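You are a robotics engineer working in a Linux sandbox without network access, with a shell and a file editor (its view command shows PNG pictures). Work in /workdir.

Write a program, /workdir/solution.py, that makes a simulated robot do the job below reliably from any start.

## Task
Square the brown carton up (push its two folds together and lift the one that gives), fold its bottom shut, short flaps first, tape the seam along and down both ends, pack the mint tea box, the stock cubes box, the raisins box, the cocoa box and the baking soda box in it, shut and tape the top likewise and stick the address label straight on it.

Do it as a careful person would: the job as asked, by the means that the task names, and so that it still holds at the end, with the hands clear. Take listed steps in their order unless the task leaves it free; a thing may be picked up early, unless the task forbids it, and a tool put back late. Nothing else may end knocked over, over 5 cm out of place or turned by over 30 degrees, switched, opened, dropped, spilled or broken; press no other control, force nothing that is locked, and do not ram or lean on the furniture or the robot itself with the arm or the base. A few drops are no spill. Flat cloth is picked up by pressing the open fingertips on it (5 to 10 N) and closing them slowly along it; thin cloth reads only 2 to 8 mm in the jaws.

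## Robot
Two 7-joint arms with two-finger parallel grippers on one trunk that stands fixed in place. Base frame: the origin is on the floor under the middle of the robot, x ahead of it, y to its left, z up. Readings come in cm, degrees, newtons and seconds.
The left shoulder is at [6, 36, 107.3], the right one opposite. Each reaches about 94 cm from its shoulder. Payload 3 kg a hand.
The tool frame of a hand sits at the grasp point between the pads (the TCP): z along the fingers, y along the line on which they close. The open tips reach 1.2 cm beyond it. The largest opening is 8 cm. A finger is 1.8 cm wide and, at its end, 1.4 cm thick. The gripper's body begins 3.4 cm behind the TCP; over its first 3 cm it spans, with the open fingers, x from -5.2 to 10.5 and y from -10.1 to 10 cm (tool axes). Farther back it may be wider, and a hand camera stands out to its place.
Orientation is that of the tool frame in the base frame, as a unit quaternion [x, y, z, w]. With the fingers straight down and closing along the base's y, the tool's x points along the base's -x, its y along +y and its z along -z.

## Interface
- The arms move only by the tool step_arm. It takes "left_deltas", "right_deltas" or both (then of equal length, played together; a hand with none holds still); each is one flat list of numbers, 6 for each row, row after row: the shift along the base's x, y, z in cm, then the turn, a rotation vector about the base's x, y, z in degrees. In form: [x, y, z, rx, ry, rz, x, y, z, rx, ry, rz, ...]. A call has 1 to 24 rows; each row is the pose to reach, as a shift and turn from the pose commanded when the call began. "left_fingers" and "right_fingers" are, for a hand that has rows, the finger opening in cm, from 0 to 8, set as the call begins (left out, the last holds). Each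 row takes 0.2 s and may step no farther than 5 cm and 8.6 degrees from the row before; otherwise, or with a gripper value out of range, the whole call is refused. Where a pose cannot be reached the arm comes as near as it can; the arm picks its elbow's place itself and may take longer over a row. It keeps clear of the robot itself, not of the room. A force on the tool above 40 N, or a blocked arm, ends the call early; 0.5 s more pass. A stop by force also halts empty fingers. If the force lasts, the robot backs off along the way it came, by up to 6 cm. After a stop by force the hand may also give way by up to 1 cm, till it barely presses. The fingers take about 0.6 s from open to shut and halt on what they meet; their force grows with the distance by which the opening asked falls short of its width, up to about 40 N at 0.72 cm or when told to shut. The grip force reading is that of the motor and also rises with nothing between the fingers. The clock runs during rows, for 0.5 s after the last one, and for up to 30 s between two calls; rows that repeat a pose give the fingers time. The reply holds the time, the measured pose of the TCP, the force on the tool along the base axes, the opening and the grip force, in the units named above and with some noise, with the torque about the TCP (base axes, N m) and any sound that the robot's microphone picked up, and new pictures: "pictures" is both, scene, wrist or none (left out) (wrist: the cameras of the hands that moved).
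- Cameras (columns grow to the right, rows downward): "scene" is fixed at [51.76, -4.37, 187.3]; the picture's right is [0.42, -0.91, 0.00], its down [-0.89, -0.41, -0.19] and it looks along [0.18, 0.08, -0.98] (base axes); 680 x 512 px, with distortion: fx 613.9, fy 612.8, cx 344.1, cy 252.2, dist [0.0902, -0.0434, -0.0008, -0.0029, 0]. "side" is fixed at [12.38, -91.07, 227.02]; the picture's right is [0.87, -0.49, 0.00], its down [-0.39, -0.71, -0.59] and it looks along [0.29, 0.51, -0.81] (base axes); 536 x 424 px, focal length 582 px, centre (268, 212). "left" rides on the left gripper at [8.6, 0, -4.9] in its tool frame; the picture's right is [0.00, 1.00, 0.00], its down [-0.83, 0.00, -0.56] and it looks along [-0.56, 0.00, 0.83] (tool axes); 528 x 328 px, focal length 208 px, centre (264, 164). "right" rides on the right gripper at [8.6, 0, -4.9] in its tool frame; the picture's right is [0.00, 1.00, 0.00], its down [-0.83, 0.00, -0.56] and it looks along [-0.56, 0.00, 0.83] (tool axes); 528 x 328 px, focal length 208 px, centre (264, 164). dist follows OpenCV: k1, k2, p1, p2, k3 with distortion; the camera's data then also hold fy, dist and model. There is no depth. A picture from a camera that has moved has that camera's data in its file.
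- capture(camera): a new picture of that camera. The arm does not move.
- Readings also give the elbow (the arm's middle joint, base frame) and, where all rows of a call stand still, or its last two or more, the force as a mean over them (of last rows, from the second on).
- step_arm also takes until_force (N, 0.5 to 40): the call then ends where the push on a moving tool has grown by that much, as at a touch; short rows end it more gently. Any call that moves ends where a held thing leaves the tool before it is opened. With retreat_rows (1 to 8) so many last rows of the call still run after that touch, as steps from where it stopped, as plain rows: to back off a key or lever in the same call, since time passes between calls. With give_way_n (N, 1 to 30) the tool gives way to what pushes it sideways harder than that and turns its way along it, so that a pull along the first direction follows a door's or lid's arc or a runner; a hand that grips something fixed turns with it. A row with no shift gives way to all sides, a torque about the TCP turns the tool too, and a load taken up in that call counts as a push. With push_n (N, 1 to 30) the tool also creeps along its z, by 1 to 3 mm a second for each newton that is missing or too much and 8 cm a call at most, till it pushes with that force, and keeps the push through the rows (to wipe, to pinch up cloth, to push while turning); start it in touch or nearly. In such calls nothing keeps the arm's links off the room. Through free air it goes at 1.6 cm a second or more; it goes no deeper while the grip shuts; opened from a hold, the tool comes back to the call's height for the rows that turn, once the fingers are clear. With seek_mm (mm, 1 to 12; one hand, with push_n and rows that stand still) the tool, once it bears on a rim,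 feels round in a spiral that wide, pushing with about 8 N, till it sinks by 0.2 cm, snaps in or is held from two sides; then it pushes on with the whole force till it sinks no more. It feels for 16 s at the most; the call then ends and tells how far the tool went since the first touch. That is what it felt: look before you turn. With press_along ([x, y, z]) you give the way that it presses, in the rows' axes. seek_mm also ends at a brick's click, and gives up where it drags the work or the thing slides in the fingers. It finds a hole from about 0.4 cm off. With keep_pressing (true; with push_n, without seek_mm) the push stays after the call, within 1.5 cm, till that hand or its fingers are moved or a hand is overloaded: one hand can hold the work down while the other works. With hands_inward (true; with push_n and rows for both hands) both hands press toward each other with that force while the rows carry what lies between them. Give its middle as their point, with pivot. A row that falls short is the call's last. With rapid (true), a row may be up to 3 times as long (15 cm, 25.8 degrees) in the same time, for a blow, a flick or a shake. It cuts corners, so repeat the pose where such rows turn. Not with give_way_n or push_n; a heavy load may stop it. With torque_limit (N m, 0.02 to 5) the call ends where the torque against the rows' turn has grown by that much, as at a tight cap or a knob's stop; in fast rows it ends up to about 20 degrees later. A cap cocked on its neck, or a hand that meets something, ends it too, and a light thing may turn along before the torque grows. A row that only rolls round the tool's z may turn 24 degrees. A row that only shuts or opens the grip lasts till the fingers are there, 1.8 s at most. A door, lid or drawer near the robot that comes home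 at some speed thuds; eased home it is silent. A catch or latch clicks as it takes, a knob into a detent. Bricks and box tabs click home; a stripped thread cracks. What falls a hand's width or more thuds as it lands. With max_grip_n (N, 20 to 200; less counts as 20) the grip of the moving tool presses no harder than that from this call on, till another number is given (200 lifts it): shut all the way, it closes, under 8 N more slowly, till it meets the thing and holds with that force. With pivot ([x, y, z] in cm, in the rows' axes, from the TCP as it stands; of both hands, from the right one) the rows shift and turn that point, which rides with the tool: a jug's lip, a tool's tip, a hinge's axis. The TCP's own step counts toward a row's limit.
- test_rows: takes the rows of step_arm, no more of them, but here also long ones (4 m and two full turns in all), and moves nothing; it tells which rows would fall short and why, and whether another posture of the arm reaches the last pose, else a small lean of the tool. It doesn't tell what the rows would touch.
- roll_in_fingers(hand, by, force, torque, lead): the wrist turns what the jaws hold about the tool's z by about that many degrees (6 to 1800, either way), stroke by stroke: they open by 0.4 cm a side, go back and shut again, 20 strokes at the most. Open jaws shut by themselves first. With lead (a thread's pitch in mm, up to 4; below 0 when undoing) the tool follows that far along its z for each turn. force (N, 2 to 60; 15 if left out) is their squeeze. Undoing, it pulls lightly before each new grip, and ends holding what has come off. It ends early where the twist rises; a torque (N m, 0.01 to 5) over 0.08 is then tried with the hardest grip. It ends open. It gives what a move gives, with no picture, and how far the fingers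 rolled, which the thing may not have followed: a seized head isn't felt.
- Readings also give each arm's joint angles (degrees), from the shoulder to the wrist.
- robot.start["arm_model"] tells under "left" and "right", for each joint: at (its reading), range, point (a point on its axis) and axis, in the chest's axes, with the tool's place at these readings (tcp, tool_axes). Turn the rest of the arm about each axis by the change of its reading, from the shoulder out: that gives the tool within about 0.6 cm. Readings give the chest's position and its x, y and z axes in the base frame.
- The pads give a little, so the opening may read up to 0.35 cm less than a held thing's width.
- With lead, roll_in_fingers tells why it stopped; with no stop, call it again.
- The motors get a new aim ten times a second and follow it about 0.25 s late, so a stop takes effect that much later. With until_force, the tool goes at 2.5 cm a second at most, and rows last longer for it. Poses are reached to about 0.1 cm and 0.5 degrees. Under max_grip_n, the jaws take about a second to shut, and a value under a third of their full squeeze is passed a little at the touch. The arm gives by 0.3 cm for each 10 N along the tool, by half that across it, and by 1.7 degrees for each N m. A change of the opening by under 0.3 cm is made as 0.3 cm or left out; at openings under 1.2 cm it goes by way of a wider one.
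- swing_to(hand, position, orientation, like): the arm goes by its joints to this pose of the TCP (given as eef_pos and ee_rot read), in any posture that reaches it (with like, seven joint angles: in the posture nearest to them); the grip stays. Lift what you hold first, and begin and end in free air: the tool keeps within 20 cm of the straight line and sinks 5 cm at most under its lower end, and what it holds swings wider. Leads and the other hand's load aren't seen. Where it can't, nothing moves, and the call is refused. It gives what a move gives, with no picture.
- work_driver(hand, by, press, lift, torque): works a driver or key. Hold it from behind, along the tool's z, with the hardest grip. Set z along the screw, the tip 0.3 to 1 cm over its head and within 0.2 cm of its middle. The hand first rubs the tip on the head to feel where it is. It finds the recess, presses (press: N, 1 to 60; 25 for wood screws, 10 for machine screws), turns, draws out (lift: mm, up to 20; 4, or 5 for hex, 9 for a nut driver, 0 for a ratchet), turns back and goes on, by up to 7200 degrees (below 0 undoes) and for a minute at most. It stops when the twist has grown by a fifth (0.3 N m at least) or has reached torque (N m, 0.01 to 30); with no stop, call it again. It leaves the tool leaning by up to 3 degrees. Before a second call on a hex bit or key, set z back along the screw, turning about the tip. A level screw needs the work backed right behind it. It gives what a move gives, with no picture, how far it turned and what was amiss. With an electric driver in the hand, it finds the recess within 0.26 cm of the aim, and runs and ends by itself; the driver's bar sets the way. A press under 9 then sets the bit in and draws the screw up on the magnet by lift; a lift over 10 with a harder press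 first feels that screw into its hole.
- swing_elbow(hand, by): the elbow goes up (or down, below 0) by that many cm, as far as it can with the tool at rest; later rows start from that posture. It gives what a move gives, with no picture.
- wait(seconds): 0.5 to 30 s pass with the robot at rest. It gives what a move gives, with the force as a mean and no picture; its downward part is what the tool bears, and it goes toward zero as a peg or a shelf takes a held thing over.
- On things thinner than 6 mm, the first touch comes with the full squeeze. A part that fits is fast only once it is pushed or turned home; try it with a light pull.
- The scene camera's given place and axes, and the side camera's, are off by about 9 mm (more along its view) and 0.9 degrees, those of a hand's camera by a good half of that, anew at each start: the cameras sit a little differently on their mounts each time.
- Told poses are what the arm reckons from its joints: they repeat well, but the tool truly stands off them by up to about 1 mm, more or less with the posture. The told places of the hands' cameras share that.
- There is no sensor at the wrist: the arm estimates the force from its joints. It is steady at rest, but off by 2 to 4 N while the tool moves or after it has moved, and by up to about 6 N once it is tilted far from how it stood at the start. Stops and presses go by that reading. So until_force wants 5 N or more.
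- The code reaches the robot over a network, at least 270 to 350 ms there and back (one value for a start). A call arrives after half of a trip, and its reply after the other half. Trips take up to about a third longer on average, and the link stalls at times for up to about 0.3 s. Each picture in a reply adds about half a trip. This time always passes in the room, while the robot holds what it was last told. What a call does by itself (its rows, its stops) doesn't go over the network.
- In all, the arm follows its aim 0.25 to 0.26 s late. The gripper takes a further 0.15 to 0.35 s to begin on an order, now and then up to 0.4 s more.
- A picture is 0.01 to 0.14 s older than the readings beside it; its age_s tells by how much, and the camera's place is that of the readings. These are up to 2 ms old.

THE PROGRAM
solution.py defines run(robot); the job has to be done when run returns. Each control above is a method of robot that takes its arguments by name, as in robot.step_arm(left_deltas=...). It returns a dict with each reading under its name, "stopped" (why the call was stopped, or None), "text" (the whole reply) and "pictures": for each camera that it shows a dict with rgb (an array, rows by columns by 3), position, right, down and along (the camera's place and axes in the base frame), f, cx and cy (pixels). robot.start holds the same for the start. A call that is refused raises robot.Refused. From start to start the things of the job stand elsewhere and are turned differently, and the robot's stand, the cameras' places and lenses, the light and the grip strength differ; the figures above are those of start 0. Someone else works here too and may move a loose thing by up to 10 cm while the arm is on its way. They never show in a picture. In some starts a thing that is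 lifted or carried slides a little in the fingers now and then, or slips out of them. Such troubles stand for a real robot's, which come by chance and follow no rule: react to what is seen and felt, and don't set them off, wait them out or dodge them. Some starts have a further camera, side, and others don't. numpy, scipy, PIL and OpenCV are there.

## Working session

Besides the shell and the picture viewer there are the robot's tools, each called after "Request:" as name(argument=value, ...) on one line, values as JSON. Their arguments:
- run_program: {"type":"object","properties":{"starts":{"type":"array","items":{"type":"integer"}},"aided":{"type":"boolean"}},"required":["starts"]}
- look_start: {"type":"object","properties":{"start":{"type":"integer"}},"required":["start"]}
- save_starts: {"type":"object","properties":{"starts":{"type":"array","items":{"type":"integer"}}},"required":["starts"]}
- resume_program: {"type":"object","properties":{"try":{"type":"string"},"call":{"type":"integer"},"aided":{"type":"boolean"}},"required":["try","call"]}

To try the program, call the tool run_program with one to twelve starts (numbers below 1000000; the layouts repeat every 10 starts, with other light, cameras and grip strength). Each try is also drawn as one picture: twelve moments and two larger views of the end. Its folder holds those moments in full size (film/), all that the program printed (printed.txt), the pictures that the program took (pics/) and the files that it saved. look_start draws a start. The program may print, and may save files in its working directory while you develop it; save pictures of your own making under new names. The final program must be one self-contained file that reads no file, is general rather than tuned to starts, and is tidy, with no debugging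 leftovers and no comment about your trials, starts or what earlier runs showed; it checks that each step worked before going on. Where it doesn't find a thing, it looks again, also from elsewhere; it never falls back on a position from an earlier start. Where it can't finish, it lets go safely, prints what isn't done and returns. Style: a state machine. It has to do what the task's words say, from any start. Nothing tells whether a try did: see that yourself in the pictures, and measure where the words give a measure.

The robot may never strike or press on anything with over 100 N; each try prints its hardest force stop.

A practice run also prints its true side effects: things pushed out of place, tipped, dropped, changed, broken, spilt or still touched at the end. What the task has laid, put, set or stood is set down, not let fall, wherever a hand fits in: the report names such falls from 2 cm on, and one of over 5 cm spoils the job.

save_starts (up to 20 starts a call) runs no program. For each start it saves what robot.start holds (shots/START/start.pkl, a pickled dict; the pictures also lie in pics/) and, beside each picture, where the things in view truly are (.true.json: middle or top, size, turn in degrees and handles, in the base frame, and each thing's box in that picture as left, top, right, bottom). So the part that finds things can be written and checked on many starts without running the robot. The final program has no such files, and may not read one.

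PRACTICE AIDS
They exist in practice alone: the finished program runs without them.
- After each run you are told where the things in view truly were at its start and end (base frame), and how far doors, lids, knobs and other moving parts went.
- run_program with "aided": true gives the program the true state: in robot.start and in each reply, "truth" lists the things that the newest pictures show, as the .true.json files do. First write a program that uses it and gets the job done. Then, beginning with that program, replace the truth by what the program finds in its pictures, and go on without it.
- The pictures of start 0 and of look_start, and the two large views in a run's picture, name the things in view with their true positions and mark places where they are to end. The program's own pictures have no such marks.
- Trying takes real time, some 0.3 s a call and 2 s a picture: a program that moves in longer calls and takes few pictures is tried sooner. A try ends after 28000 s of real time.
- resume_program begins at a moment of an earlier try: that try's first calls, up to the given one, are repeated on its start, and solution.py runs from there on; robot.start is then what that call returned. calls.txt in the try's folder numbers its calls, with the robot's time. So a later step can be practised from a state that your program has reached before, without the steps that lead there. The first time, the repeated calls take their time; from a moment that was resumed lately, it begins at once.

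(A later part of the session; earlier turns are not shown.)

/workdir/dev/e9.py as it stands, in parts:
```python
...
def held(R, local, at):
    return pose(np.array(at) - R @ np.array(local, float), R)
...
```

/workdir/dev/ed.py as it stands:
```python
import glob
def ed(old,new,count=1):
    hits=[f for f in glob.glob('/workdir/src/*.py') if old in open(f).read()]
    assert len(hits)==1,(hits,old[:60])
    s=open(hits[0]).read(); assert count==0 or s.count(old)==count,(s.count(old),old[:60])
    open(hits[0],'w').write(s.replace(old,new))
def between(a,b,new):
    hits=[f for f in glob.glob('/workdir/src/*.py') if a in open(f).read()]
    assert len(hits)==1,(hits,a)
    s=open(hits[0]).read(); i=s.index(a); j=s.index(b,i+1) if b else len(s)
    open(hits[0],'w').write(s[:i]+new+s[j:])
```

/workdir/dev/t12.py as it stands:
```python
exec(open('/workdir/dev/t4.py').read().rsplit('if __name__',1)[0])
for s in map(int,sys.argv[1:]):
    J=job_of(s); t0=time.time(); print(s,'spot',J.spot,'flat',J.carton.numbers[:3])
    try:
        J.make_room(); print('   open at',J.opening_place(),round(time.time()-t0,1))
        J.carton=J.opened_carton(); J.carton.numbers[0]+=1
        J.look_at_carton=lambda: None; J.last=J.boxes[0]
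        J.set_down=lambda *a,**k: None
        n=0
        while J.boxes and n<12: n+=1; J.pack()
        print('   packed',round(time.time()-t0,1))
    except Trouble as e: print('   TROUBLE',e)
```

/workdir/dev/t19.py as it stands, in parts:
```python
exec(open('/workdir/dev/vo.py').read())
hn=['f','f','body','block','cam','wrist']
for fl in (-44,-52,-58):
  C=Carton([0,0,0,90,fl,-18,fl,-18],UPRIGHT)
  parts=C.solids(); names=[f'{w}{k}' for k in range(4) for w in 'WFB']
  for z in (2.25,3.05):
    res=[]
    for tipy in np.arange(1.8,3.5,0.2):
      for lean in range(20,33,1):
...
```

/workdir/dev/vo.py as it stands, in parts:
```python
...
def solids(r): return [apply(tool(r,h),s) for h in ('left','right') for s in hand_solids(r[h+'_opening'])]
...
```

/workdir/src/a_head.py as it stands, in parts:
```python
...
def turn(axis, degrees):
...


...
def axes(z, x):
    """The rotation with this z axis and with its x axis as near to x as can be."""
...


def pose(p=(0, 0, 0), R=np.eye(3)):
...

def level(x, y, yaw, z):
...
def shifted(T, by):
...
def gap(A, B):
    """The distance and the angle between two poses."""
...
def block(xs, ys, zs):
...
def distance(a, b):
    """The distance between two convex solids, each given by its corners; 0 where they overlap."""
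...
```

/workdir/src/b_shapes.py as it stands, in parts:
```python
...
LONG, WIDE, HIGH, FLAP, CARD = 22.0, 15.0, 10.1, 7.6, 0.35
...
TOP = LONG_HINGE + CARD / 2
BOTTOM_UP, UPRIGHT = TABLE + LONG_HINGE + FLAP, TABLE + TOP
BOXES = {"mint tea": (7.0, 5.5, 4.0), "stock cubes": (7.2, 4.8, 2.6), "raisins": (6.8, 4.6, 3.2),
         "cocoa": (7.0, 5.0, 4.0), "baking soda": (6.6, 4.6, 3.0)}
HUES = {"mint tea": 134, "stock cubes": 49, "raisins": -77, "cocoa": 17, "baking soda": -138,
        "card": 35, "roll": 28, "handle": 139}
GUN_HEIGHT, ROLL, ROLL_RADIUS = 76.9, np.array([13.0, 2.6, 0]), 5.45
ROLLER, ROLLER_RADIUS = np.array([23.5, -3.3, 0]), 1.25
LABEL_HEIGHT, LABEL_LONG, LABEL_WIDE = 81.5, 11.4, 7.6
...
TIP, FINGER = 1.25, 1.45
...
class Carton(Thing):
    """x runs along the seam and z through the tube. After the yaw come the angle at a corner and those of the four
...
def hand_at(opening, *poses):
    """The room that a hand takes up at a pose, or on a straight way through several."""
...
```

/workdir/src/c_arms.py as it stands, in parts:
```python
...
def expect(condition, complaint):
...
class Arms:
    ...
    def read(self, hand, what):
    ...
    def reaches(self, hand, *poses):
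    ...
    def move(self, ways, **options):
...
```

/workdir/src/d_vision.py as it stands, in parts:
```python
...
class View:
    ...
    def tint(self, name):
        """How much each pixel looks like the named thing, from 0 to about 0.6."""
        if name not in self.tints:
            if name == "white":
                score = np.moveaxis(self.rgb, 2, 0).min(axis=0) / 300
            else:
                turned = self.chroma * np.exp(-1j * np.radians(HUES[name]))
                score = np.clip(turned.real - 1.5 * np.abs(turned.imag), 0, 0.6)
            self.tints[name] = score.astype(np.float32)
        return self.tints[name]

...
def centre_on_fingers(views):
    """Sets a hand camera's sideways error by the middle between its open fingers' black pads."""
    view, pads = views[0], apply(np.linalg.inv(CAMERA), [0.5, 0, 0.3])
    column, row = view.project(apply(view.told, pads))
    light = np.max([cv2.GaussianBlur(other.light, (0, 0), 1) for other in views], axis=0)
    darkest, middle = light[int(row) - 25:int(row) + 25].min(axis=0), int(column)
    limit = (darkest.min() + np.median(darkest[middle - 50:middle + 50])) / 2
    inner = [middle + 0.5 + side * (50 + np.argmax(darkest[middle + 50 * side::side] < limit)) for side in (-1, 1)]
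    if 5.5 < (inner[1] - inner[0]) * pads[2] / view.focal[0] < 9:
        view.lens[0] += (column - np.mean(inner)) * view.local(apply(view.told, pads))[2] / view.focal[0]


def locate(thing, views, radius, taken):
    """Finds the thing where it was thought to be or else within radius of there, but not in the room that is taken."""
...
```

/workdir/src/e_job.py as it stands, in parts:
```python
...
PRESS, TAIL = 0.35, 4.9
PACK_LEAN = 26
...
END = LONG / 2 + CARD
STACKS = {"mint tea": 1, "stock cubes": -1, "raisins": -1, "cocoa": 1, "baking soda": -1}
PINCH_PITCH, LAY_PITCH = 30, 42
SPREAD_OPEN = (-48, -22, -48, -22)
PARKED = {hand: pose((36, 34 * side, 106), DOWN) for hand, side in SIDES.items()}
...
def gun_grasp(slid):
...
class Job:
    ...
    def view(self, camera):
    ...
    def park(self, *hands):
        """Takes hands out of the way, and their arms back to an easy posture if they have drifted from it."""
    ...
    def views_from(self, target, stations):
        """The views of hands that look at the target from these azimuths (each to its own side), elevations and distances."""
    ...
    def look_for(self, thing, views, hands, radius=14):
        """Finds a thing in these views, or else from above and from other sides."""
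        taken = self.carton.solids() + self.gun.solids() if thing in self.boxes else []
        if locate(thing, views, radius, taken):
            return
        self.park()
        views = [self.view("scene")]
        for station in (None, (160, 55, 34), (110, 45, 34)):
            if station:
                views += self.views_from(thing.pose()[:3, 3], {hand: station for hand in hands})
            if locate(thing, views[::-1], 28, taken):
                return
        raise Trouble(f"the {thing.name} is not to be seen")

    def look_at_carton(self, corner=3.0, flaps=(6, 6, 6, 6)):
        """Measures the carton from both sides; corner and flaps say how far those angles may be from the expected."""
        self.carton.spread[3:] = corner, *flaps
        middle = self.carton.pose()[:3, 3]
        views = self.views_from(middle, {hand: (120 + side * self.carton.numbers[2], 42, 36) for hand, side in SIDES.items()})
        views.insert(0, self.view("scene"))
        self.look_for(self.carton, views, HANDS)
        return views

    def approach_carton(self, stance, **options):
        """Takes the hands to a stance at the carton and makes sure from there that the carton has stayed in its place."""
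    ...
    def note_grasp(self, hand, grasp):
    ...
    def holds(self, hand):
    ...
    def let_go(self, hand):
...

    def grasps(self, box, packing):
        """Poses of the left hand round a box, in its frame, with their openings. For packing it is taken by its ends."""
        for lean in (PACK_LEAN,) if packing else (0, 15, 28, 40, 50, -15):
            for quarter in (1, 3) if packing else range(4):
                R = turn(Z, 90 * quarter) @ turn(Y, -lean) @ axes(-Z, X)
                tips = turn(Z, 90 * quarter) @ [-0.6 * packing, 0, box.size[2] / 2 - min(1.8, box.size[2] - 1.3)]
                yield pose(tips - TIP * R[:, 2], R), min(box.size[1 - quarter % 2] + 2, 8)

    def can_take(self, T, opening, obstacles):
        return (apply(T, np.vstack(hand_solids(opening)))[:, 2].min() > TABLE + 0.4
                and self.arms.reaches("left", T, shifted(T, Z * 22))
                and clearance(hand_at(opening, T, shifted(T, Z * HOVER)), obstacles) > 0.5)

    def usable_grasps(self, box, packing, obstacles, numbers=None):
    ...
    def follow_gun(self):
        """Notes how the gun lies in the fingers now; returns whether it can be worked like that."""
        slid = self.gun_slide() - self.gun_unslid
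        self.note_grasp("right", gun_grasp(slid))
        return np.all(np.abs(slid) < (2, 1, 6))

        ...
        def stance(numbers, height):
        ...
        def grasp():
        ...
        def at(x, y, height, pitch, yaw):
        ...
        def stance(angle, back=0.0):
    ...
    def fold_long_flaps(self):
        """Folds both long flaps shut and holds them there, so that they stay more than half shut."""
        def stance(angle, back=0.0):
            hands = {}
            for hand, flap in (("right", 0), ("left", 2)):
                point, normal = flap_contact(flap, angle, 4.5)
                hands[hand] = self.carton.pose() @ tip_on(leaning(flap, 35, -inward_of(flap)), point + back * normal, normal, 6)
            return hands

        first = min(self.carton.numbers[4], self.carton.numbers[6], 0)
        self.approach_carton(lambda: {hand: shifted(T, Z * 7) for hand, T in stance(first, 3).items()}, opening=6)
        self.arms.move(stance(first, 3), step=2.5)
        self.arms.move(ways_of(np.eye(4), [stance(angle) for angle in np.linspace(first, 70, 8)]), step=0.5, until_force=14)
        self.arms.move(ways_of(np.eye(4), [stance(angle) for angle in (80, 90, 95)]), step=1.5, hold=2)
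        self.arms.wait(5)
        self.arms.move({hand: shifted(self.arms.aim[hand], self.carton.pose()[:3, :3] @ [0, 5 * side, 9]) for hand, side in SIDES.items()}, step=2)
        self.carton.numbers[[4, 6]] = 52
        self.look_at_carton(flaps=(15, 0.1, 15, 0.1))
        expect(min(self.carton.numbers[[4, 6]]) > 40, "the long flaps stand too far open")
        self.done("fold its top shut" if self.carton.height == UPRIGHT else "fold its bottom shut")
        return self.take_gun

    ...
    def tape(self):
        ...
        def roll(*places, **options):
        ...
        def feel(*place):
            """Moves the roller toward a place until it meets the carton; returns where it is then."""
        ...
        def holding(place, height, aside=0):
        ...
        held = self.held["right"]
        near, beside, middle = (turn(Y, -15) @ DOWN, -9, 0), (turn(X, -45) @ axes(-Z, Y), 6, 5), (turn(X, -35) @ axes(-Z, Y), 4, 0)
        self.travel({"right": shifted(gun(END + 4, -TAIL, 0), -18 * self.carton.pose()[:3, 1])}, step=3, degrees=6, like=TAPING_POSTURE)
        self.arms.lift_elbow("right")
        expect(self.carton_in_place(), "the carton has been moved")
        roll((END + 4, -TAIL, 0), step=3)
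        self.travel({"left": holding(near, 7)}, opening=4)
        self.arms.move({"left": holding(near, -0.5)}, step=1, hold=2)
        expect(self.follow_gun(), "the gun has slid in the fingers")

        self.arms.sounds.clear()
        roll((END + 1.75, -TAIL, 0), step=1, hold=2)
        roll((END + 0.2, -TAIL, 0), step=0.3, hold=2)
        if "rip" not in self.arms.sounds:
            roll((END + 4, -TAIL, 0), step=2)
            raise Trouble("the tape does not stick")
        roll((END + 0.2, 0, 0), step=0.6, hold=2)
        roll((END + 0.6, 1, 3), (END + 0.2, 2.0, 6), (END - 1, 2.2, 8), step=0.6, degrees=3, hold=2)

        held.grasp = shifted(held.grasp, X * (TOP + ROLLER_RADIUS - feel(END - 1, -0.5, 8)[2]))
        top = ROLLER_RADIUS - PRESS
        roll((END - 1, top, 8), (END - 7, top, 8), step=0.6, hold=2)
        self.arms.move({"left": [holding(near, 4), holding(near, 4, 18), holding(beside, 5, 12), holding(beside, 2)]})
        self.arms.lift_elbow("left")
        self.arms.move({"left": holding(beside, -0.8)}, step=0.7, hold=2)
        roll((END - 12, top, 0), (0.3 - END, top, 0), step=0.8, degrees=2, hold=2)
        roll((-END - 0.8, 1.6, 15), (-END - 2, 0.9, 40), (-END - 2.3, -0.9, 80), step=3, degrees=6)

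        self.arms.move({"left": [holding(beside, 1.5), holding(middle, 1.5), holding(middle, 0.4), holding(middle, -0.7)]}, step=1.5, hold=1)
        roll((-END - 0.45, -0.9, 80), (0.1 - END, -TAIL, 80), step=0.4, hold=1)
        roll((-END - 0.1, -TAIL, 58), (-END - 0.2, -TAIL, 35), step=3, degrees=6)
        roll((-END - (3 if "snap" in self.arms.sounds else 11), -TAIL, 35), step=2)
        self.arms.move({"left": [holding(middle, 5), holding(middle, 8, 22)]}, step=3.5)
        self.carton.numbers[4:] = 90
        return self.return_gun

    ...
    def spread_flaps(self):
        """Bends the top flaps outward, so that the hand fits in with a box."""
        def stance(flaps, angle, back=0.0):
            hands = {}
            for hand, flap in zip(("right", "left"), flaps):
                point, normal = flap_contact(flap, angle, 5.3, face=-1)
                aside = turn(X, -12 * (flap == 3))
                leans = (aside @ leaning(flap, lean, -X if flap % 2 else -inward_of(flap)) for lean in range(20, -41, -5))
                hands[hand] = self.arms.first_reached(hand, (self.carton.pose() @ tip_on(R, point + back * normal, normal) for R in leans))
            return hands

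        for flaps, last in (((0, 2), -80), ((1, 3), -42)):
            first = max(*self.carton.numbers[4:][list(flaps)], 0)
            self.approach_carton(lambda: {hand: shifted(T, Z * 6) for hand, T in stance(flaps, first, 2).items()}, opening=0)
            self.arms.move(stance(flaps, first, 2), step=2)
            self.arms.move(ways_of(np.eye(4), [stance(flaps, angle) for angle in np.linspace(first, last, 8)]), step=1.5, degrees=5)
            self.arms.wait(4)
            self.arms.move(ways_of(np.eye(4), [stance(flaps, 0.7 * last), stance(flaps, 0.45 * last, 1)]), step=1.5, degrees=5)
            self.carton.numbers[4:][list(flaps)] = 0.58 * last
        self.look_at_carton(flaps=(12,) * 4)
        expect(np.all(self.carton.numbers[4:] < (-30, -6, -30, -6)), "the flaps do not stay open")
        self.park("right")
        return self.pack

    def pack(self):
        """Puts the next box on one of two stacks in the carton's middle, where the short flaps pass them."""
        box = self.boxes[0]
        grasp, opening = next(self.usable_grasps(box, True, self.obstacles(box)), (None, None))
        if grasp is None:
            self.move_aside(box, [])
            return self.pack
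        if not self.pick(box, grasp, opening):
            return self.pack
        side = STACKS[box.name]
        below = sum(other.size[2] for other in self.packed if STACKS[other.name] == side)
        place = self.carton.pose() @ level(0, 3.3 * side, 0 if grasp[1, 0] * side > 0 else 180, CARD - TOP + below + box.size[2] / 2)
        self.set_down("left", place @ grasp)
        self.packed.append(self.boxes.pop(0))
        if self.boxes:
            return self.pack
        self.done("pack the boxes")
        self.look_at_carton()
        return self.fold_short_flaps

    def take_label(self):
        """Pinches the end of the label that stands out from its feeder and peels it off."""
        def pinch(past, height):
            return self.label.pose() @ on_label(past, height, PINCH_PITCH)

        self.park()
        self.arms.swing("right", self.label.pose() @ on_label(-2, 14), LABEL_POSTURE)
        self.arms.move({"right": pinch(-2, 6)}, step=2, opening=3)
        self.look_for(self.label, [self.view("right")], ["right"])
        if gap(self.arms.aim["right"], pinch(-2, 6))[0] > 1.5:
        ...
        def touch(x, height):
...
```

```bash
cd /workdir/dev; cat build.py; cat vo.py; cat st.sh lg.sh; nproc; free -g | head -2
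```

```text
#!/usr/bin/env python3
"""build.py [final] | [resume=run:call] [stop=a,b] [start=name] [patch=code] [quiet]"""
import sys,glob,re,base64,zlib,py_compile
src=''.join(open(f).read() for f in sorted(glob.glob('/workdir/src/[a-z]_*.py')))
o=dict(a.split('=',1) if '=' in a else (a,1) for a in sys.argv[1:])
if o.get('patch','').startswith('@'): o['patch']=open(o['patch'][1:]).read()
if 'final' not in o:
    states=re.findall(r'    def (\w+)\(self\):',src[src.index('    # States'):src.index('    # The machine')])
    res=''
    if 'resume' in o:
        run,call=o['resume'].split(':')
        f=sorted(glob.glob(f'/workdir/runs/{run}*/state_{int(call):03d}_*.pkl') if call.isdigit() else glob.glob(f'/workdir/runs/{run}*/state_*_{call}.pkl'))[-1]
        print(f); res=base64.b64encode(zlib.compress(open(f,'rb').read())).decode()
    import pickle; src+=f"\nMODEL={pickle.load(open('/workdir/shots/1/start.pkl','rb'))['arm_model']!r}"
    src+=f"\nSTATES_={states!r}\nRESUME={res!r}\nSTOP={o.get('stop','').split(',')!r}\nSTART={o.get('start')!r}\nPATCH={o.get('patch','')!r}\nVERBOSE={'quiet' not in o}\n"+open('/workdir/dev/hook.py').read()
open('/workdir/solution.py','w').write(src); py_compile.compile('/workdir/solution.py',doraise=True)
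import pickle,glob,json,sys,time
from PIL import Image
for f in sorted(glob.glob('/workdir/src/[a-e]_*.py')): exec(compile(open(f).read(),f,'exec'))
np.set_printoptions(precision=2, suppress=True, linewidth=200)
def save(im,f='/workdir/v/a.png'): Image.fromarray(np.clip(np.asarray(im),0,255).astype(np.uint8)).save(f)
def tool(r,h): return pose(r[h+'_eef_pos'],Rotation.from_quat(r[h+'_ee_rot']).as_matrix())
def solids(r): return [apply(tool(r,h),s) for h in ('left','right') for s in hand_solids(r[h+'_opening'])]
def views_of(run,lens,pat='*'):
    out=[]
    for f in sorted(glob.glob(f'/workdir/runs/{run}/snap_{pat}.pkl')):
        s=pickle.load(open(f,'rb')); cam=list(s['pictures'])[0]
        if cam=='side': continue
        v=View(s['pictures'][cam],lens[cam],solids(s['reading'])); v.cam=cam; v.truth={t['name']:t for t in s.get('truth',[])}; out.append(v)
    return out
def draw(v,shape,k=1.5,reach=4,crop=False):
    im=cv2.resize(np.clip(v.rgb*(0.6+0.4*v.open_pixels()[...,None]),0,255).astype(np.uint8),None,fx=k,fy=k,interpolation=cv2.INTER_CUBIC)
    pts,edge,clear=v.edges(shape,reach)
    at=v.project(along_edges(np.vstack([c for c,_ in shape]),pts))
    for a,e,c in zip(at,edge,clear):
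        d=np.linalg.norm(a-e)
        cv2.circle(im,tuple(int(x*16) for x in a*k-0.5),20,(0,255,0) if c and d<1.5 else (255,0,0),-1,cv2.LINE_AA,4)
        if c and d>0.7: cv2.line(im,tuple(int(x*16) for x in a*k-0.5),tuple(int(x*16) for x in (a+(e-a)*4)*k-0.5),(0,255,255),1,cv2.LINE_AA,4)
    if crop and len(at):
        lo=np.maximum(at.min(0)*k-25,0).astype(int); hi=(at.max(0)*k+25).astype(int); im=im[lo[1]:hi[1],lo[0]:hi[0]]
    return im
def sheet(ims,cols=3,f='/workdir/v/a.png'):
    h=max(i.shape[0] for i in ims); w=max(i.shape[1] for i in ims)
    M=np.zeros((-(-len(ims)//cols)*h,cols*w,3),np.uint8)
    for k,i in enumerate(ims): M[k//cols*h:k//cols*h+i.shape[0],k%cols*w:k%cols*w+i.shape[1]]=i
    save(M,f)
def newlens(): return {c:np.zeros(7) for c in ('scene','left','right')}
def thawed(o):
    if isinstance(o, tuple) and len(o) == 3 and isinstance(o[0], str) and o[0] == "obj":
        t = object.__new__(globals()[o[1]]); t.__dict__.update({k: thawed(v) for k, v in o[2].items()}); return t
    if isinstance(o, list): return [thawed(v) for v in o]
    if isinstance(o, dict): return {k: thawed(v) for k, v in o.items()}
    return o
def getview(run,n):
    d=pickle.load(open(glob.glob(f'/workdir/runs/{run}*/view_{n:03d}.pkl')[0],'rb'))
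    v=View(d['picture'],d['lens'],d['solids']); v.truth=d['truth']; v.job=thawed(d['job']); v.cam=d['camera']; return v
def getstate(run,name,k=-1): return thawed(pickle.load(open(sorted(glob.glob(f'/workdir/runs/{run}*/state_*_{name}.pkl'))[k],'rb'))[2])
#!/bin/bash
# st.sh run : states and troubles
for d in /workdir/runs/$1*; do echo -n "$(basename $d): "; awk '/^#[0-9]+ /{n=substr($1,2)+0} /^== /{printf "%s@%d ",$2,n} /^!! /{printf "[!!%d] ",n}' $d/log.txt; echo; done
#!/bin/bash
# lg.sh run(048_start0) from-call to-call [width] [q] : compact log
awk -v a=$2 -v b=$3 '/^#[0-9]+ /{n=substr($1,2)+0} n>=a&&n<=b' /workdir/runs/$1*/log.txt | grep -v " capture " | grep -v "^   carton" | sed -E 's/ t=[0-9.]+//; s/step_arm //; s/ +/ /g; s/\[ /[/g; s/left_fingers/lf/; s/right_fingers/rf/; s/stops so far: [0-9]+ ;//; s/\((left|right) hand\): the force on the tool changed.*/TOUCH/; s/out of reach, approached as far as the arm can/OOR/; s/the commanded pose.*//; s/ n=[0-9]+//g; s/\. /.0 /g; s/\(1 is at the shoulder\)//' | sed -E "s/ o=[0-9.]+//g; s/\\.0 \\]/.0]/g" | ( case "$5" in q) sed -E 's/ M=\[[^]]*\]//g';; m) sed -E 's/ q=\[[^]]*\]//g';; *) sed -E 's/ [qM]=\[[^]]*\]//g';; esac ) | cut -c1-${4:-220}
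2
               total        used        free      shared  buff/cache   available
Mem:               3           0           3           0           0           3
```

```bash
cd /workdir/dev; python3 - <<'E'
from ed import *
ed("""    light = np.max([cv2.GaussianBlur(other.light, (0, 0), 1) for other in views], axis=0)
""","""    light = np.max([cv2.GaussianBlur(other.light, (0, 0), 1) for other in views], axis=0)
    light = cv2.morphologyEx(light, cv2.MORPH_CLOSE, np.ones((11, 11)))
""")
ed("""                score = np.clip(turned.real - 1.5 * np.abs(turned.imag), 0, 0.6)
            self.tints[name] = score.astype(np.float32)
""","""                score = np.clip((turned.real - 1.5 * np.abs(turned.imag)) * (3 if name in PALE else 1), 0, 0.6)
            if name in BOXES:
                score = cv2.morphologyEx(score, cv2.MORPH_CLOSE, cv2.getStructuringElement(cv2.MORPH_ELLIPSE, (15, 15)))
            self.tints[name] = score.astype(np.float32)
""")
ed("""        "card": 35, "roll": 28, "handle": 139}
""","""        "card": 35, "roll": 28, "handle": 139}
PALE = ("mint tea", "raisins", "baking soda")
""")
E
python3 t20.py; ls; cat hook.py
```

```text
stock cubes  10 rms [0.11 0.14 0.92] max [0.28 0.3  1.81] sup 0.89 0.98
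mint tea     25 rms [0.31 0.23 0.79] max [0.6  0.57 2.15] sup 0.65 0.87
cocoa        7 rms [0.2  0.17 0.57] max [0.51 0.31 1.31] sup 0.89 0.97
raisins      11 rms [0.08 0.23 0.51] max [0.18 0.37 0.89] sup 0.73 0.87
baking soda  6 rms [0.09 0.09 0.47] max [0.15 0.19 0.9 ] sup 0.86 0.96
base.py
boxviews.pkl
build.py
cam.py
devlib.py
e1.py
e10.py
e11.py
e12.py
e13.py
e14.py
e15.py
e16.py
e17.py
e18.py
e19.py
e2.py
e20.py
e21.py
e22.py
e23.py
e3.py
e30.py
e31.py
e32.py
e33.py
e34.py
e4.py
e40.py
e41.py
e5.py
e6.py
e7.py
e8.py
e9.py
ed.py
fitcam.py
g1.py
g2.py
hook.py
kin.py
lay.py
lens.pkl
lg.sh
mk.sh
mont.py
off.py
p1.py
p2.py
p3.py
p4.py
p5.py
p6.py
p7.py
p8.py
p9.py
sh.py
st.sh
t.py
t10.py
t11.py
t12.py
t13.py
t14.py
t15.py
t16.py
t17.py
t18.py
t19.py
t2.py
t20.py
t21.py
t22.py
t3.py
t4.py
t5.py
t6.py
t7.py
t8.py
t9.py
tp.py
tt.py
vo.py

# ---- development only
import sys, pickle, base64, time, traceback, zlib
np.set_printoptions(precision=1, suppress=True, linewidth=200)
class Proxy:
    def __init__(self, robot, calls=0):
        self.r, self.calls, self.start, self.Refused, self.truth = robot, calls, robot.start, robot.Refused, {}
        self.log = open("log.txt", "w")
    def __getattr__(self, name):
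        f = getattr(self.r, name)
        def g(**kw):
            try: out = f(**kw)
            except self.Refused as e:
                self.calls += 1; self.log.write(f"#{self.calls} {name} REFUSED {e}\n"); raise
            self.calls += 1
            for t in out.get("truth", []) or []: self.truth[t["name"]] = t
            s = f"#{self.calls} {name} " + " ".join(f"{k}={v}" for k, v in kw.items() if "deltas" not in k and k not in ("position", "orientation", "like"))
            if name != "capture":
                s += f" t={out['clock']}"
                for h in HANDS:
                    if h + "_deltas" in kw or kw.get("hand") == h or name == "wait":
                        s += f" |{h[0]} n={len(kw.get(h + '_deltas', [])) // 6} p={np.array(out[h+'_eef_pos'])} F={np.array(out[h+'_wrist_force'])} M={np.round(out[h+'_moment'],2).tolist()} o={out[h+'_opening']} q={np.round(out[h+'_joint angles']).astype(int).tolist()}"
                s += " " + " ; ".join(l[:200] for l in out["text"].split("\n") if l and not l.startswith(("clock", "left_", "right_", "chest", "left joints", "right joints")))
            self.log.write(s + "\n"); self.log.flush()
            return out
        return g
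_view = Job.view
def view(self, camera):
    P = self.arms.robot
    picture = P.capture(camera=camera)["pictures"][camera]
    solids = self.arms.solids(forearms=camera == "scene")
    pickle.dump(dict(picture=picture, camera=camera, solids=solids, lens=self.lenses[camera].copy(), truth=dict(P.truth), job=frozen(self)), open(f"view_{P.calls:03d}.pkl", "wb"))
    return View(picture, self.lenses[camera], solids)
Job.view = view
_fit = fit
def fit(shape, guess, spread, views, *a, **k):
    out = _fit(shape, guess, spread, views, *a, **k)
    if PROXY: PROXY.log.write(f"    fit {getattr(getattr(shape, '__self__', None), 'name', '?')} {len(views)} views {np.array(guess)} -> {out[0]} {out[1]:.2f}\n")
    return out
def frozen(o):
    if isinstance(o, (Job, Thing, Arms, Kinematics)):
        return ("obj", type(o).__name__, {k: frozen(v) for k, v in o.__dict__.items() if k not in ("robot", "reply")})
    if isinstance(o, Held): return ("held2", o.thing.name, (o.grasp, o.width, o.opening))
    if isinstance(o, list): return [frozen(v) for v in o]
    if isinstance(o, dict): return {k: frozen(v) for k, v in o.items()}
    return o
def thawed(o):
    if isinstance(o, tuple) and len(o) == 3 and isinstance(o[0], str) and o[0] == "obj":
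        t = object.__new__(globals()[o[1]]); t.__dict__.update({k: thawed(v) for k, v in o[2].items()}); return t
    if isinstance(o, list): return [thawed(v) for v in o]
    if isinstance(o, dict): return {k: thawed(v) for k, v in o.items()}
    return o
PROXY = None
class Halt(BaseException): pass
def watch(name):
    method = getattr(Job, name)
    def state(self):
        P = self.arms.robot
        pickle.dump((name, P.calls, frozen(self)), open(f"state_{P.calls:03d}_{name}.pkl", "wb"))
        if name in STOP and P.calls > FIRST: raise Halt
        P.log.write(f"== {name}\n"); t0 = time.process_time()
        try:
            return method(self)
        except Trouble as e:
            P.log.write(f"!! {e}\n"); raise
        finally:
            flaps = {"".join(w[0] for w in n.split()[2:]): round(t["now"]) for n, t in P.truth.items() if "now" in t and "carton" in n}
            P.log.write(f"   carton {self.carton.numbers} {flaps} cpu {time.process_time() - t0:.1f}\n")
    state.__name__, state.__doc__ = name, method.__doc__
    setattr(Job, name, state)
for _name in STATES_: watch(_name)
def run(robot):
    global PROXY, FIRST
    if RESUME:
        name, FIRST, job = pickle.loads(zlib.decompress(base64.b64decode(RESUME)))
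        PROXY = Proxy(robot, FIRST); job = thawed(job)
        job.arms.robot, job.arms.reply = PROXY, robot.start
        if "clock" not in robot.start: job.arms.reply = robot.wait(seconds=0.5); PROXY.calls += 1
        job.held = {h: Held(next(t for t in job.things() if t.name == v[1]), *v[2]) for h, v in job.__dict__.get("held", {}).items()}
        for h, v in job.held.items():
            if abs(v.grasp[2, 3]) > 40: v.grasp = np.linalg.inv(v.thing.pose()) @ v.grasp
        name = START or name
        PROXY.start = dict(job.arms.reply, arm_model=MODEL); fresh = Job(PROXY)
        job.arms.kinematics = fresh.arms.kinematics
        for a, b in [(job, fresh), (job.arms, fresh.arms), (job.gun, fresh.gun), (job.label, fresh.label), (job.carton, fresh.carton)] + [(box, Box(box.name, box.numbers)) for box in job.boxes + job.packed]:
            for k, v in b.__dict__.items(): a.__dict__.setdefault(k, v)
    else:
        PROXY = Proxy(robot); job, name, FIRST = Job(PROXY), "survey", 0
    try:
        exec(PATCH, globals() | dict(job=job))
        job.run(getattr(job, name))
    except Halt: print("halted")
    except Exception: print(' < '.join(f'{f.name}:{f.line[:60]}' for f in traceback.extract_tb(sys.exc_info()[2])[::-1][:5]), repr(sys.exc_info()[1]))
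```

```bash
cd /workdir/dev; python3 t19.py; grep -h "^   carton" /workdir/runs/063_start2[1358]/log.txt | awk 'NR%1==0' | grep -n "\-[34][0-9]\." | head -12 | cut -c1-220; cat /workdir/shots/1/pics/*scene.true.json 2>/dev/null | head -c 1500; ls /workdir/shots/1 /workdir/shots/1/pics
```

```text
-44 2.25 0.43 2.2 27 [(0.43, 'cam', 'F2'), (0.45, 'wrist', 'F0'), (0.73, 'block', 'W0')]
-44 2.25 0.4 1.8 26 [(0.4, 'wrist', 'F0'), (0.44, 'block', 'W0'), (0.49, 'block', 'F0')]
-44 3.05 0.94 2.8 29 [(0.94, 'wrist', 'F0'), (0.97, 'cam', 'F2'), (1.12, 'block', 'W0')]
-44 3.05 0.9 2.6 28 [(0.9, 'cam', 'F2'), (1.03, 'block', 'W0'), (1.04, 'wrist', 'F0')]
-52 2.25 0.65 3.0 29 [(0.65, 'wrist', 'F0'), (0.68, 'cam', 'F2'), (1.14, 'wrist', 'W0')]
-52 2.25 0.65 2.6 28 [(0.65, 'wrist', 'F0'), (0.73, 'cam', 'F2'), (1.03, 'block', 'W0')]
-52 3.05 1.28 3.0 29 [(1.28, 'wrist', 'F0'), (1.31, 'cam', 'F2'), (1.32, 'block', 'W0')]
-52 3.05 1.26 3.4 30 [(1.26, 'cam', 'F2'), (1.28, 'wrist', 'F0'), (1.62, 'block', 'W0')]
-58 2.25 0.89 2.4 27 [(0.89, 'wrist', 'F0'), (0.91, 'cam', 'F2'), (0.93, 'block', 'W0')]
-58 2.25 0.86 2.8 28 [(0.86, 'wrist', 'F0'), (0.89, 'cam', 'F2'), (1.17, 'cam', 'W2')]
-58 3.05 1.51 3.2 29 [(1.51, 'wrist', 'F0'), (1.52, 'block', 'W0'), (1.55, 'cam', 'F2')]
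-58 3.05 1.44 3.4 29 [(1.44, 'cam', 'F2'), (1.61, 'wrist', 'F0'), (1.72, 'block', 'W0')]
16:   carton [ 61.4   5.   -5.   92.4 -43.1 -19.8 -44.5 -20. ] {'lbf': 90, 'fbf': 90, 'bw': 93, 'bbf': 90, 'lw': 87, 'btf': -43, 'rw': 87, 'rbf': 92, 'rtf': -20, 'ltf': -20, 'ftf': -44} cpu 1.6
17:   carton [ 61.4   5.   -5.   92.4 -43.1 -19.8 -44.5 -20. ] {'lbf': 90, 'fbf': 90, 'bw': 93, 'bbf': 90, 'lw': 87, 'btf': -43, 'rw': 87, 'rbf': 92, 'rtf': -20, 'ltf': -20, 'ftf': -44} cpu 0.1
18:   carton [ 61.4   5.   -5.   92.4 -43.1 -19.8 -44.5 -20. ] {'lbf': 90, 'fbf': 90, 'bw': 93, 'bbf': 90, 'lw': 87, 'btf': -43, 'rw': 87, 'rbf': 92, 'rtf': -20, 'ltf': -20, 'ftf': -44} cpu 0.1
19:   carton [ 61.4   5.   -5.   92.4 -43.1 -19.8 -44.5 -20. ] {'lbf': 90, 'fbf': 90, 'bw': 93, 'bbf': 90, 'lw': 87, 'btf': -43, 'rw': 87, 'rbf': 92, 'rtf': -20, 'ltf': -20, 'ftf': -44} cpu 0.1
20:   carton [ 61.4   5.   -5.   92.4 -43.1 -19.8 -44.5 -20. ] {'lbf': 90, 'fbf': 90, 'bw': 93, 'bbf': 90, 'lw': 87, 'btf': -43, 'rw': 87, 'rbf': 92, 'rtf': -20, 'ltf': -20, 'ftf': -44} cpu 0.1
42:   carton [ 62.1   6.9  -7.1  92.8 -44.7 -18.7 -44.2 -18.9] {'lbf': 90, 'fbf': 90, 'bw': 93, 'bbf': 90, 'lw': 87, 'btf': -45, 'rw': 87, 'rbf': 90, 'ltf': -19, 'ftf': -44, 'rtf': -20} cpu 1.7
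43:   carton [ 62.1   6.9  -7.1  92.8 -44.7 -18.7 -44.2 -18.9] {'lbf': 90, 'fbf': 90, 'bw': 93, 'bbf': 90, 'lw': 87, 'btf': -45, 'rw': 87, 'rbf': 90, 'ltf': -19, 'ftf': -44, 'rtf': -20} cpu 0.2
44:   carton [ 62.1   6.9  -7.1  92.8 -44.7 -18.7 -44.2 -18.9] {'lbf': 90, 'fbf': 90, 'bw': 93, 'bbf': 90, 'lw': 87, 'btf': -45, 'rw': 87, 'rbf': 90, 'ltf': -19, 'ftf': -44, 'rtf': -20} cpu 0.1
45:   carton [ 62.1   6.9  -7.1  92.8 -44.7 -18.7 -44.2 -18.9] {'lbf': 90, 'fbf': 90, 'bw': 93, 'bbf': 90, 'lw': 87, 'btf': -45, 'rw': 87, 'rbf': 90, 'ltf': -19, 'ftf': -44, 'rtf': -20} cpu 0.1
46:   carton [ 62.1   6.9  -7.1  92.8 -44.7 -18.7 -44.2 -18.9] {'lbf': 90, 'fbf': 90, 'bw': 93, 'bbf': 90, 'lw': 87, 'btf': -45, 'rw': 87, 'rbf': 90, 'ltf': -19, 'ftf': -44, 'rtf': -20} cpu 0.2
47:   carton [ 62.1   6.9  -7.1  92.8 -44.7 -18.7 -44.2 -18.9] {'lbf': 90, 'fbf': 90, 'bw': 93, 'bbf': 90, 'lw': 87, 'btf': -44, 'rw': 87, 'rbf': 90, 'ltf': -19, 'ftf': -48, 'rtf': -20} cpu 0.5
48:   carton [ 62.1   6.9  -7.1  92.8 -44.7 -18.7 -44.2 -18.9] {'lbf': 90, 'fbf': 90, 'bw': 93, 'bbf': 90, 'lw': 87, 'btf': -44, 'rw': 87, 'rbf': 90, 'ltf': -19, 'ftf': -48, 'rtf': -20} cpu 0.2
{"time_s": 0.0, "things": [{"name": "brown carton", "centre": [71.0, 15.5, 74.2], "size": [22.0, 10.1, 0.4], "yaw": -90.0, "tilt": 0, "foot_top_z": [74.0, 74.3]}, {"name": "mint tea box", "centre": [83.2, 30.3, 76.0], "size": [7.0, 5.5, 4.0], "yaw": 168.0, "tilt": 0, "foot_top_z": [74.0, 78.0], "box": [245, 158, 293, 209]}, {"name": "brown carton inside", "top": [66.5, 15.5, 81.8], "size": [20.8, 13.8], "yaw": -90.0}, {"name": "stock cubes box", "centre": [59.7, 45.1, 75.3], "size": [7.2, 4.8, 2.6], "yaw": 111.0, "tilt": 0, "foot_top_z": [74.0, 76.6], "box": [116, 248, 162, 278]}, {"name": "raisins box", "centre": [69.4, 36.4, 75.6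], "size": [6.8, 4.6, 3.2], "yaw": 167.0, "tilt": 0, "foot_top_z": [74.0, 77.2], "box": [183, 211, 229, 259]}, {"name": "cocoa box", "centre": [82.6, 39.1, 76.0], "size": [7.0, 5.0, 4.0], "yaw": 175.0, "tilt": 0, "foot_top_z": [74.0, 78.0], "box": [202, 144, 248, 193]}, {"name": "baking soda box", "centre": [89.3, 21.3, 75.5], "size": [6.6, 4.6, 3.0], "yaw": -49.0, "tilt": 0, "foot_top_z": [74.0, 77.0], "box": [306, 156, 347, 193]}, {"name": "address label", "centre": [74.1, -33.5, 81.5], "size": [7.6, 11.4, 0.0], "yaw": -95.0, "tilt": 0, "foot_top_z": [81.4, 81.6], "box": [567, 318, 632, 405]}, {"name": "brown carton back bottom flap", "centre": [62.1, 0.5, 75.1], "handles": [[59.1, -3.1, 75.1]], "moves": "turns", "axis": [0.0, -1.0, 0.0], "pivot": [65.9, 0.5, 75.1], "now": 0.0, "shut_open": [90.0, 0.0], "box": [307, 307, 437, 377]}, {"name": "gree/workdir/shots/1:
pics
start.pkl

/workdir/shots/1/pics:
000_left.json
000_left.png
000_left.true.json
000_right.json
000_right.png
000_right.true.json
000_scene.json
000_scene.png
000_scene.true.json
000_side.json
000_side.png
000_side.true.json
```

```bash
cd /workdir/dev; cat > t19.py <<'E'
exec(open('/workdir/dev/vo.py').read())
hn=['f','f','body','block','cam','wrist']
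for fl in (-44,-50,-56):
  C=Carton([0,0,0,90,fl,-18,fl,-18],UPRIGHT)
  parts=C.solids(); names=[f'{w}{k}' for k in range(4) for w in 'WFB']
  parts.append(block((-2.75,2.75),(-7.5,-0.5),(74.35,78.35))); names.append('M0')
  for z in (1.95,2.55):
    res=[]
    for tipy in np.arange(1.4,3.5,0.2):
      for lean in range(18,33,1):
        R=turn(Z,90)@turn(Y,-lean)@axes(-Z,X)
        T=pose(np.array([0,tipy,74+z])-TIP*R[:,2],R)
        H=hand_at(7,T,shifted(T,Z*12))
        d=sorted((round(float(distance(h,p)),2),a,b) for h,a in zip(H,hn) for p,b in zip(parts,names) if b[0]!='B' and b[1] in '02')
        res.append((d[0][0],round(float(tipy),1),lean,d[:4]))
    for r in sorted(res)[::-1][:3]: print(fl,z,*r)
E
python3 t19.py
```

```text
-44 1.95 0.23 1.6 25 [(0.23, 'cam', 'F2'), (0.3, 'wrist', 'F0'), (0.35, 'block', 'W0'), (0.4, 'block', 'F0')]
-44 1.95 0.22 2.2 27 [(0.22, 'cam', 'F2'), (0.24, 'wrist', 'F0'), (0.36, 'block', 'M0'), (0.73, 'block', 'W0')]
-44 1.95 0.2 1.8 26 [(0.2, 'wrist', 'F0'), (0.29, 'cam', 'F2'), (0.44, 'block', 'W0'), (0.49, 'block', 'F0')]
-44 2.55 0.63 2.2 27 [(0.63, 'cam', 'F2'), (0.65, 'wrist', 'F0'), (0.73, 'block', 'W0'), (0.78, 'block', 'F0')]
-44 2.55 0.59 2.8 29 [(0.59, 'wrist', 'F0'), (0.62, 'cam', 'F2'), (0.71, 'block', 'M0'), (1.12, 'block', 'W0')]
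-44 2.55 0.57 2.0 26 [(0.57, 'cam', 'F2'), (0.64, 'block', 'W0'), (0.69, 'block', 'F0'), (0.76, 'wrist', 'F0')]
-50 1.95 0.38 2.0 26 [(0.38, 'cam', 'F2'), (0.49, 'block', 'M0'), (0.49, 'wrist', 'F0'), (0.64, 'block', 'W0')]
-50 1.95 0.36 2.2 27 [(0.36, 'block', 'M0'), (0.37, 'wrist', 'F0'), (0.45, 'cam', 'F2'), (0.73, 'block', 'W0')]
-50 1.95 0.36 1.8 26 [(0.36, 'wrist', 'F0'), (0.44, 'block', 'W0'), (0.49, 'block', 'M0'), (0.5, 'block', 'F0')]
-50 2.55 0.83 2.6 28 [(0.83, 'block', 'M0'), (0.84, 'wrist', 'F0'), (0.86, 'cam', 'F2'), (1.03, 'block', 'W0')]
-50 2.55 0.79 2.4 27 [(0.79, 'cam', 'F2'), (0.93, 'block', 'W0'), (0.96, 'block', 'M0'), (0.96, 'wrist', 'F0')]
-50 2.55 0.73 2.8 28 [(0.73, 'cam', 'F2'), (0.83, 'block', 'M0'), (0.97, 'wrist', 'F0'), (1.23, 'block', 'W0')]
-56 1.95 0.51 1.8 25 [(0.51, 'cam', 'F2'), (0.55, 'block', 'W0'), (0.61, 'block', 'M0'), (0.63, 'block', 'F0')]
-56 1.95 0.49 2.2 26 [(0.49, 'block', 'M0'), (0.49, 'cam', 'F2'), (0.74, 'wrist', 'F0'), (0.81, 'f', 'M0')]
-56 1.95 0.49 2.0 26 [(0.49, 'block', 'M0'), (0.6, 'cam', 'F2'), (0.63, 'wrist', 'F0'), (0.64, 'block', 'W0')]
-56 2.55 0.96 2.6 27 [(0.96, 'block', 'M0'), (0.96, 'cam', 'F2'), (1.13, 'block', 'W0'), (1.17, 'f', 'M0')]
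-56 2.55 0.93 2.4 27 [(0.93, 'block', 'W0'), (0.96, 'block', 'M0'), (1.01, 'block', 'F0'), (1.04, 'f', 'M0')]
-56 2.55 0.87 2.4 26 [(0.87, 'cam', 'F2'), (1.04, 'block', 'W0'), (1.08, 'f', 'M0'), (1.08, 'f', 'M0')]
```

```bash
cd /workdir/dev; python3 - <<'E'
from ed import *
between('''    def grasps(self, box, packing):''','''    def can_take(''','''    def grasps(self, box, packing):
        """Poses of the left hand round a box, in its frame, with their openings.

        For packing it is taken high up and off its middle, so that the hand fits into the carton with it.
        """
        back, depth = (5.4 - box.size[0] / 2, 1.0) if packing else (0, min(1.8, box.size[2] - 1.3))
        for lean in (PACK_LEAN,) if packing else (0, 15, 28, 40, 50, -15):
            for quarter in (0, 2) if packing else range(4):
                R = turn(Z, 90 * quarter) @ turn(Y, -lean) @ axes(-Z, X)
                tips = turn(Z, 90 * quarter) @ [-back, 0, box.size[2] / 2 - depth]
                yield pose(tips - TIP * R[:, 2], R), min(box.size[1 - quarter % 2] + 2, 8)

''')
between('''        side = STACKS[box.name]
''','''        self.packed.append(self.boxes.pop(0))''','''        side = STACKS[box.name]
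        own, other = (sum(packed.size[2] for packed in self.packed if STACKS[packed.name] == stack) for stack in (side, -side))
        over, wall = max(own, other) + 0.8, (WIDE - box.size[0]) / 2 + 0.25

        def place(out, height):
            yaw = 90 * side * np.sign(grasp[0, 0])
            return self.carton.pose() @ level(0, side * out, yaw, CARD - TOP + height + box.size[2] / 2) @ grasp

        self.carton.spread[3:] = 1, 4, 4, 4, 4
        self.look_for(self.carton, [self.view("scene")], ["right"])
        self.approach_carton(lambda: {"left": place(2.8, 15)}, step=3.5, degrees=7)
        expect(self.holds("left"), f"the {box.name} box has left the fingers")
        self.arms.move({"left": place(2.8, over)}, step=2)
        self.arms.move({"left": place(wall, over)}, step=0.4)
        self.arms.move({"left": place(wall, own + 0.8)}, step=1, hold=1)
        self.arms.touch("left", place(wall, own - 1.5), step=0.2, force=6)
        expect(gap(self.arms.at("left"), place(wall, own))[0] < 1, f"the {box.name} box does not go into its place")
        self.let_go("left")
        self.arms.move({"left": [place(wall, own + 2), place(2.8, own + 6), place(2.8, 14)]}, step=2)
''')
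ed("for flaps, last in (((0, 2), -80), ((1, 3), -42)):","for flaps, last in (((0, 2), -86), ((1, 3), -42)):")
ed("SPREAD_OPEN = (-48, -22, -48, -22)","SPREAD_OPEN = (-52, -22, -52, -22)")
ed("stance(first, 3).items()}, opening=6)\n        self.arms.move(stance(first, 3), step=2.5)","stance(first, 3.6).items()}, opening=6)\n        self.arms.move(stance(first, 3.6), step=2.5)")
E
python3 t12.py 0 1 2 3 4 5 6 7 8 9 2>&1 | cut -c1-200 | tail -70
```

```text
0 spot [ 65.75  -1.   -12.  ] flat [ 70.85   1.9  -13.  ]
   open at [65.75  2.    0.  ] 0.5
   pick mint tea [ 76.3  29.6 160. ] tilt 0 7.5
   pick mint tea [76.25 28.8   0.  ] tilt 26 7.5
Traceback (most recent call last):
  File "/workdir/dev/t12.py", line 10, in <module>
    while J.boxes and n<12: n+=1; J.pack()
                                  ~~~~~~^^
  File "/workdir/src/e_job.py", line 732, in pack
    self.look_for(self.carton, [self.view("scene")], ["right"])
                                ~~~~~~~~~^^^^^^^^^
  File "/workdir/src/e_job.py", line 116, in view
    picture = self.arms.robot.capture(camera=camera)["pictures"][camera]
              ^^^^^^^^^^^^^^^^^^^^^^^
AttributeError: type object 'R' has no attribute 'capture'
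```

```bash
cd /workdir/dev; python3 - <<'E'
s=open('t12.py').read()
s=s.replace("J.set_down=lambda *a,**k: None","""no=lambda *a,**k: None
        J.set_down=J.view=J.look_for=J.approach_carton=J.let_go=J.arms.touch=no; J.holds=lambda h: True
        def mv(w,**k):
            T=np.reshape(w['left'],(-1,4,4))[-1]; J.arms.at=lambda h: T
            if not J.arms.reaches('left',T): print('   UNREACHED')
        J.arms.move=mv""")
open('t12.py','w').write(s)
E
python3 t12.py 0 1 2 3 4 5 6 7 8 9 2>&1 | awk '/^[0-9]/{printf "\n%s: ",$1} /pick/{printf "%s/%s ",$2,$(NF-1)} /open at|TROUBLE|UNRE|packed|drag|Error/{printf "| %s |",$0}' | sed 's/  */ /g' | cut -c1-420
```

```text
0: | open at [65.75 2. 0. ] 0.5 |mint/0 mint/26 stock/26 | drag raisins 40 |raisins/28 raisins/26 cocoa/26 baking/26 | packed 2.3 |
1: mint/0 | open at [61. 10. 0.] 1.8 |mint/26 stock/26 raisins/26 cocoa/26 baking/50 baking/26 | packed 2.3 |
2: stock/0 | open at [69.75 -6. 0. ] 1.9 |mint/26 stock/26 raisins/26 cocoa/26 baking/15 baking/26 | packed 2.4 |
3: mint/0 | open at [63. 12. 0.] 1.7 |mint/26 stock/26 raisins/15 raisins/26 cocoa/26 baking/26 | packed 2.3 |
4: raisins/28 | open at [65. 8.6 -4. ] 1.1 |mint/15 mint/26 stock/26 raisins/26 cocoa/26 baking/40 baking/26 | packed 2.3 |
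5: | open at [63.5 2. 0. ] 0.3 |mint/26 stock/26 raisins/26 cocoa/26 baking/26 | packed 0.3 |
6: mint/0 | open at [63.5 6. 0. ] 1.5 |mint/26 stock/26 raisins/26 cocoa/26 baking/26 | packed 1.6 |
7: | open at [67.75 4. 0. ] 0.4 |mint/26 | drag stock cubes 40 |stock/15 stock/26 raisins/26 cocoa/26 baking/26 | packed 2.6 |
8: mint/0 baking/0 | open at [69.45 6. 0. ] 3.2 |mint/26 stock/40 stock/26 raisins/26 cocoa/26 baking/26 | packed 4.0 |
9: | open at [67.5 0. 0. ] 0.3 || drag mint tea 28 |mint/26 stock/26 raisins/0 raisins/26 cocoa/26 baking/40 baking/26 | packed 2.3 |
```

```bash
cd /workdir/dev; python3 - <<'E'
from ed import *
between('''        self.park()
        views = [self.view("scene")]
        for station in (None''','''    def look_at_carton(''','''        self.park()
        views = [self.view("scene")]
        for station, hand in itertools.product(((160, 55, 34), (110, 45, 34)), hands):
            if locate(thing, views, 28, taken):
                return
            views = self.views_from(thing.pose()[:3, 3], {hand: station}) + views
            self.park(hand)
        expect(locate(thing, views, 28, taken), f"the {thing.name} is not to be seen")

''')
ed('''        self.note_grasp("right", gun_grasp(slid))
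        return np.all''','''        if np.max(np.divide(gap(gun_grasp(slid), self.held["right"].grasp), (0.4, 1.5))) > 1:
            self.note_grasp("right", gun_grasp(slid))
        return np.all''')
ed('''        held.grasp = shifted(held.grasp, X * (TOP + ROLLER_RADIUS - feel(END - 1, -0.5, 8)[2]))
        top = ROLLER_RADIUS - PRESS
        roll((END - 1, top, 8), (END - 7, top, 8), step=0.6, hold=2)
''','''        self.follow_gun()
        short = TOP + ROLLER_RADIUS - feel(END - 1, -0.5, 8)[2]
        held.grasp, self.gun_unslid = shifted(held.grasp, X * short), self.gun_unslid + X * short
        top = ROLLER_RADIUS - PRESS
        roll((END - 1, top, 8), (END - 7, top, 8), step=0.6, hold=2)
''')
ed('''        roll((END - 12, top, 0), (0.3 - END, top, 0), step=0.8, degrees=2, hold=2)
''','''        self.follow_gun()
        roll((END - 7, top, 8), (END - 12, top, 0), (0.3 - END, top, 0), step=0.8, degrees=2, hold=2)
''')
between('''        roll((-END - 0.45, -0.9, 80), (0.1 - END''','''        self.arms.move({"left": [holding(middle, 5)''','''        self.follow_gun()
        roll((-END - 0.45, -0.9, 80), (0.1 - END, -TAIL, 80), step=0.4, hold=1)
        for tilt in (35, 25, 15):
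            if "snap" not in self.arms.sounds:
                self.follow_gun()
                roll((-END - 0.1, -TAIL, 58), (-END - 0.2, -TAIL, tilt), step=3, degrees=6, hold=1)
        roll((-END - (3 if "snap" in self.arms.sounds else 11), -TAIL, 35), step=2)
''')
E
./build.py
```

```text
(no output)
```

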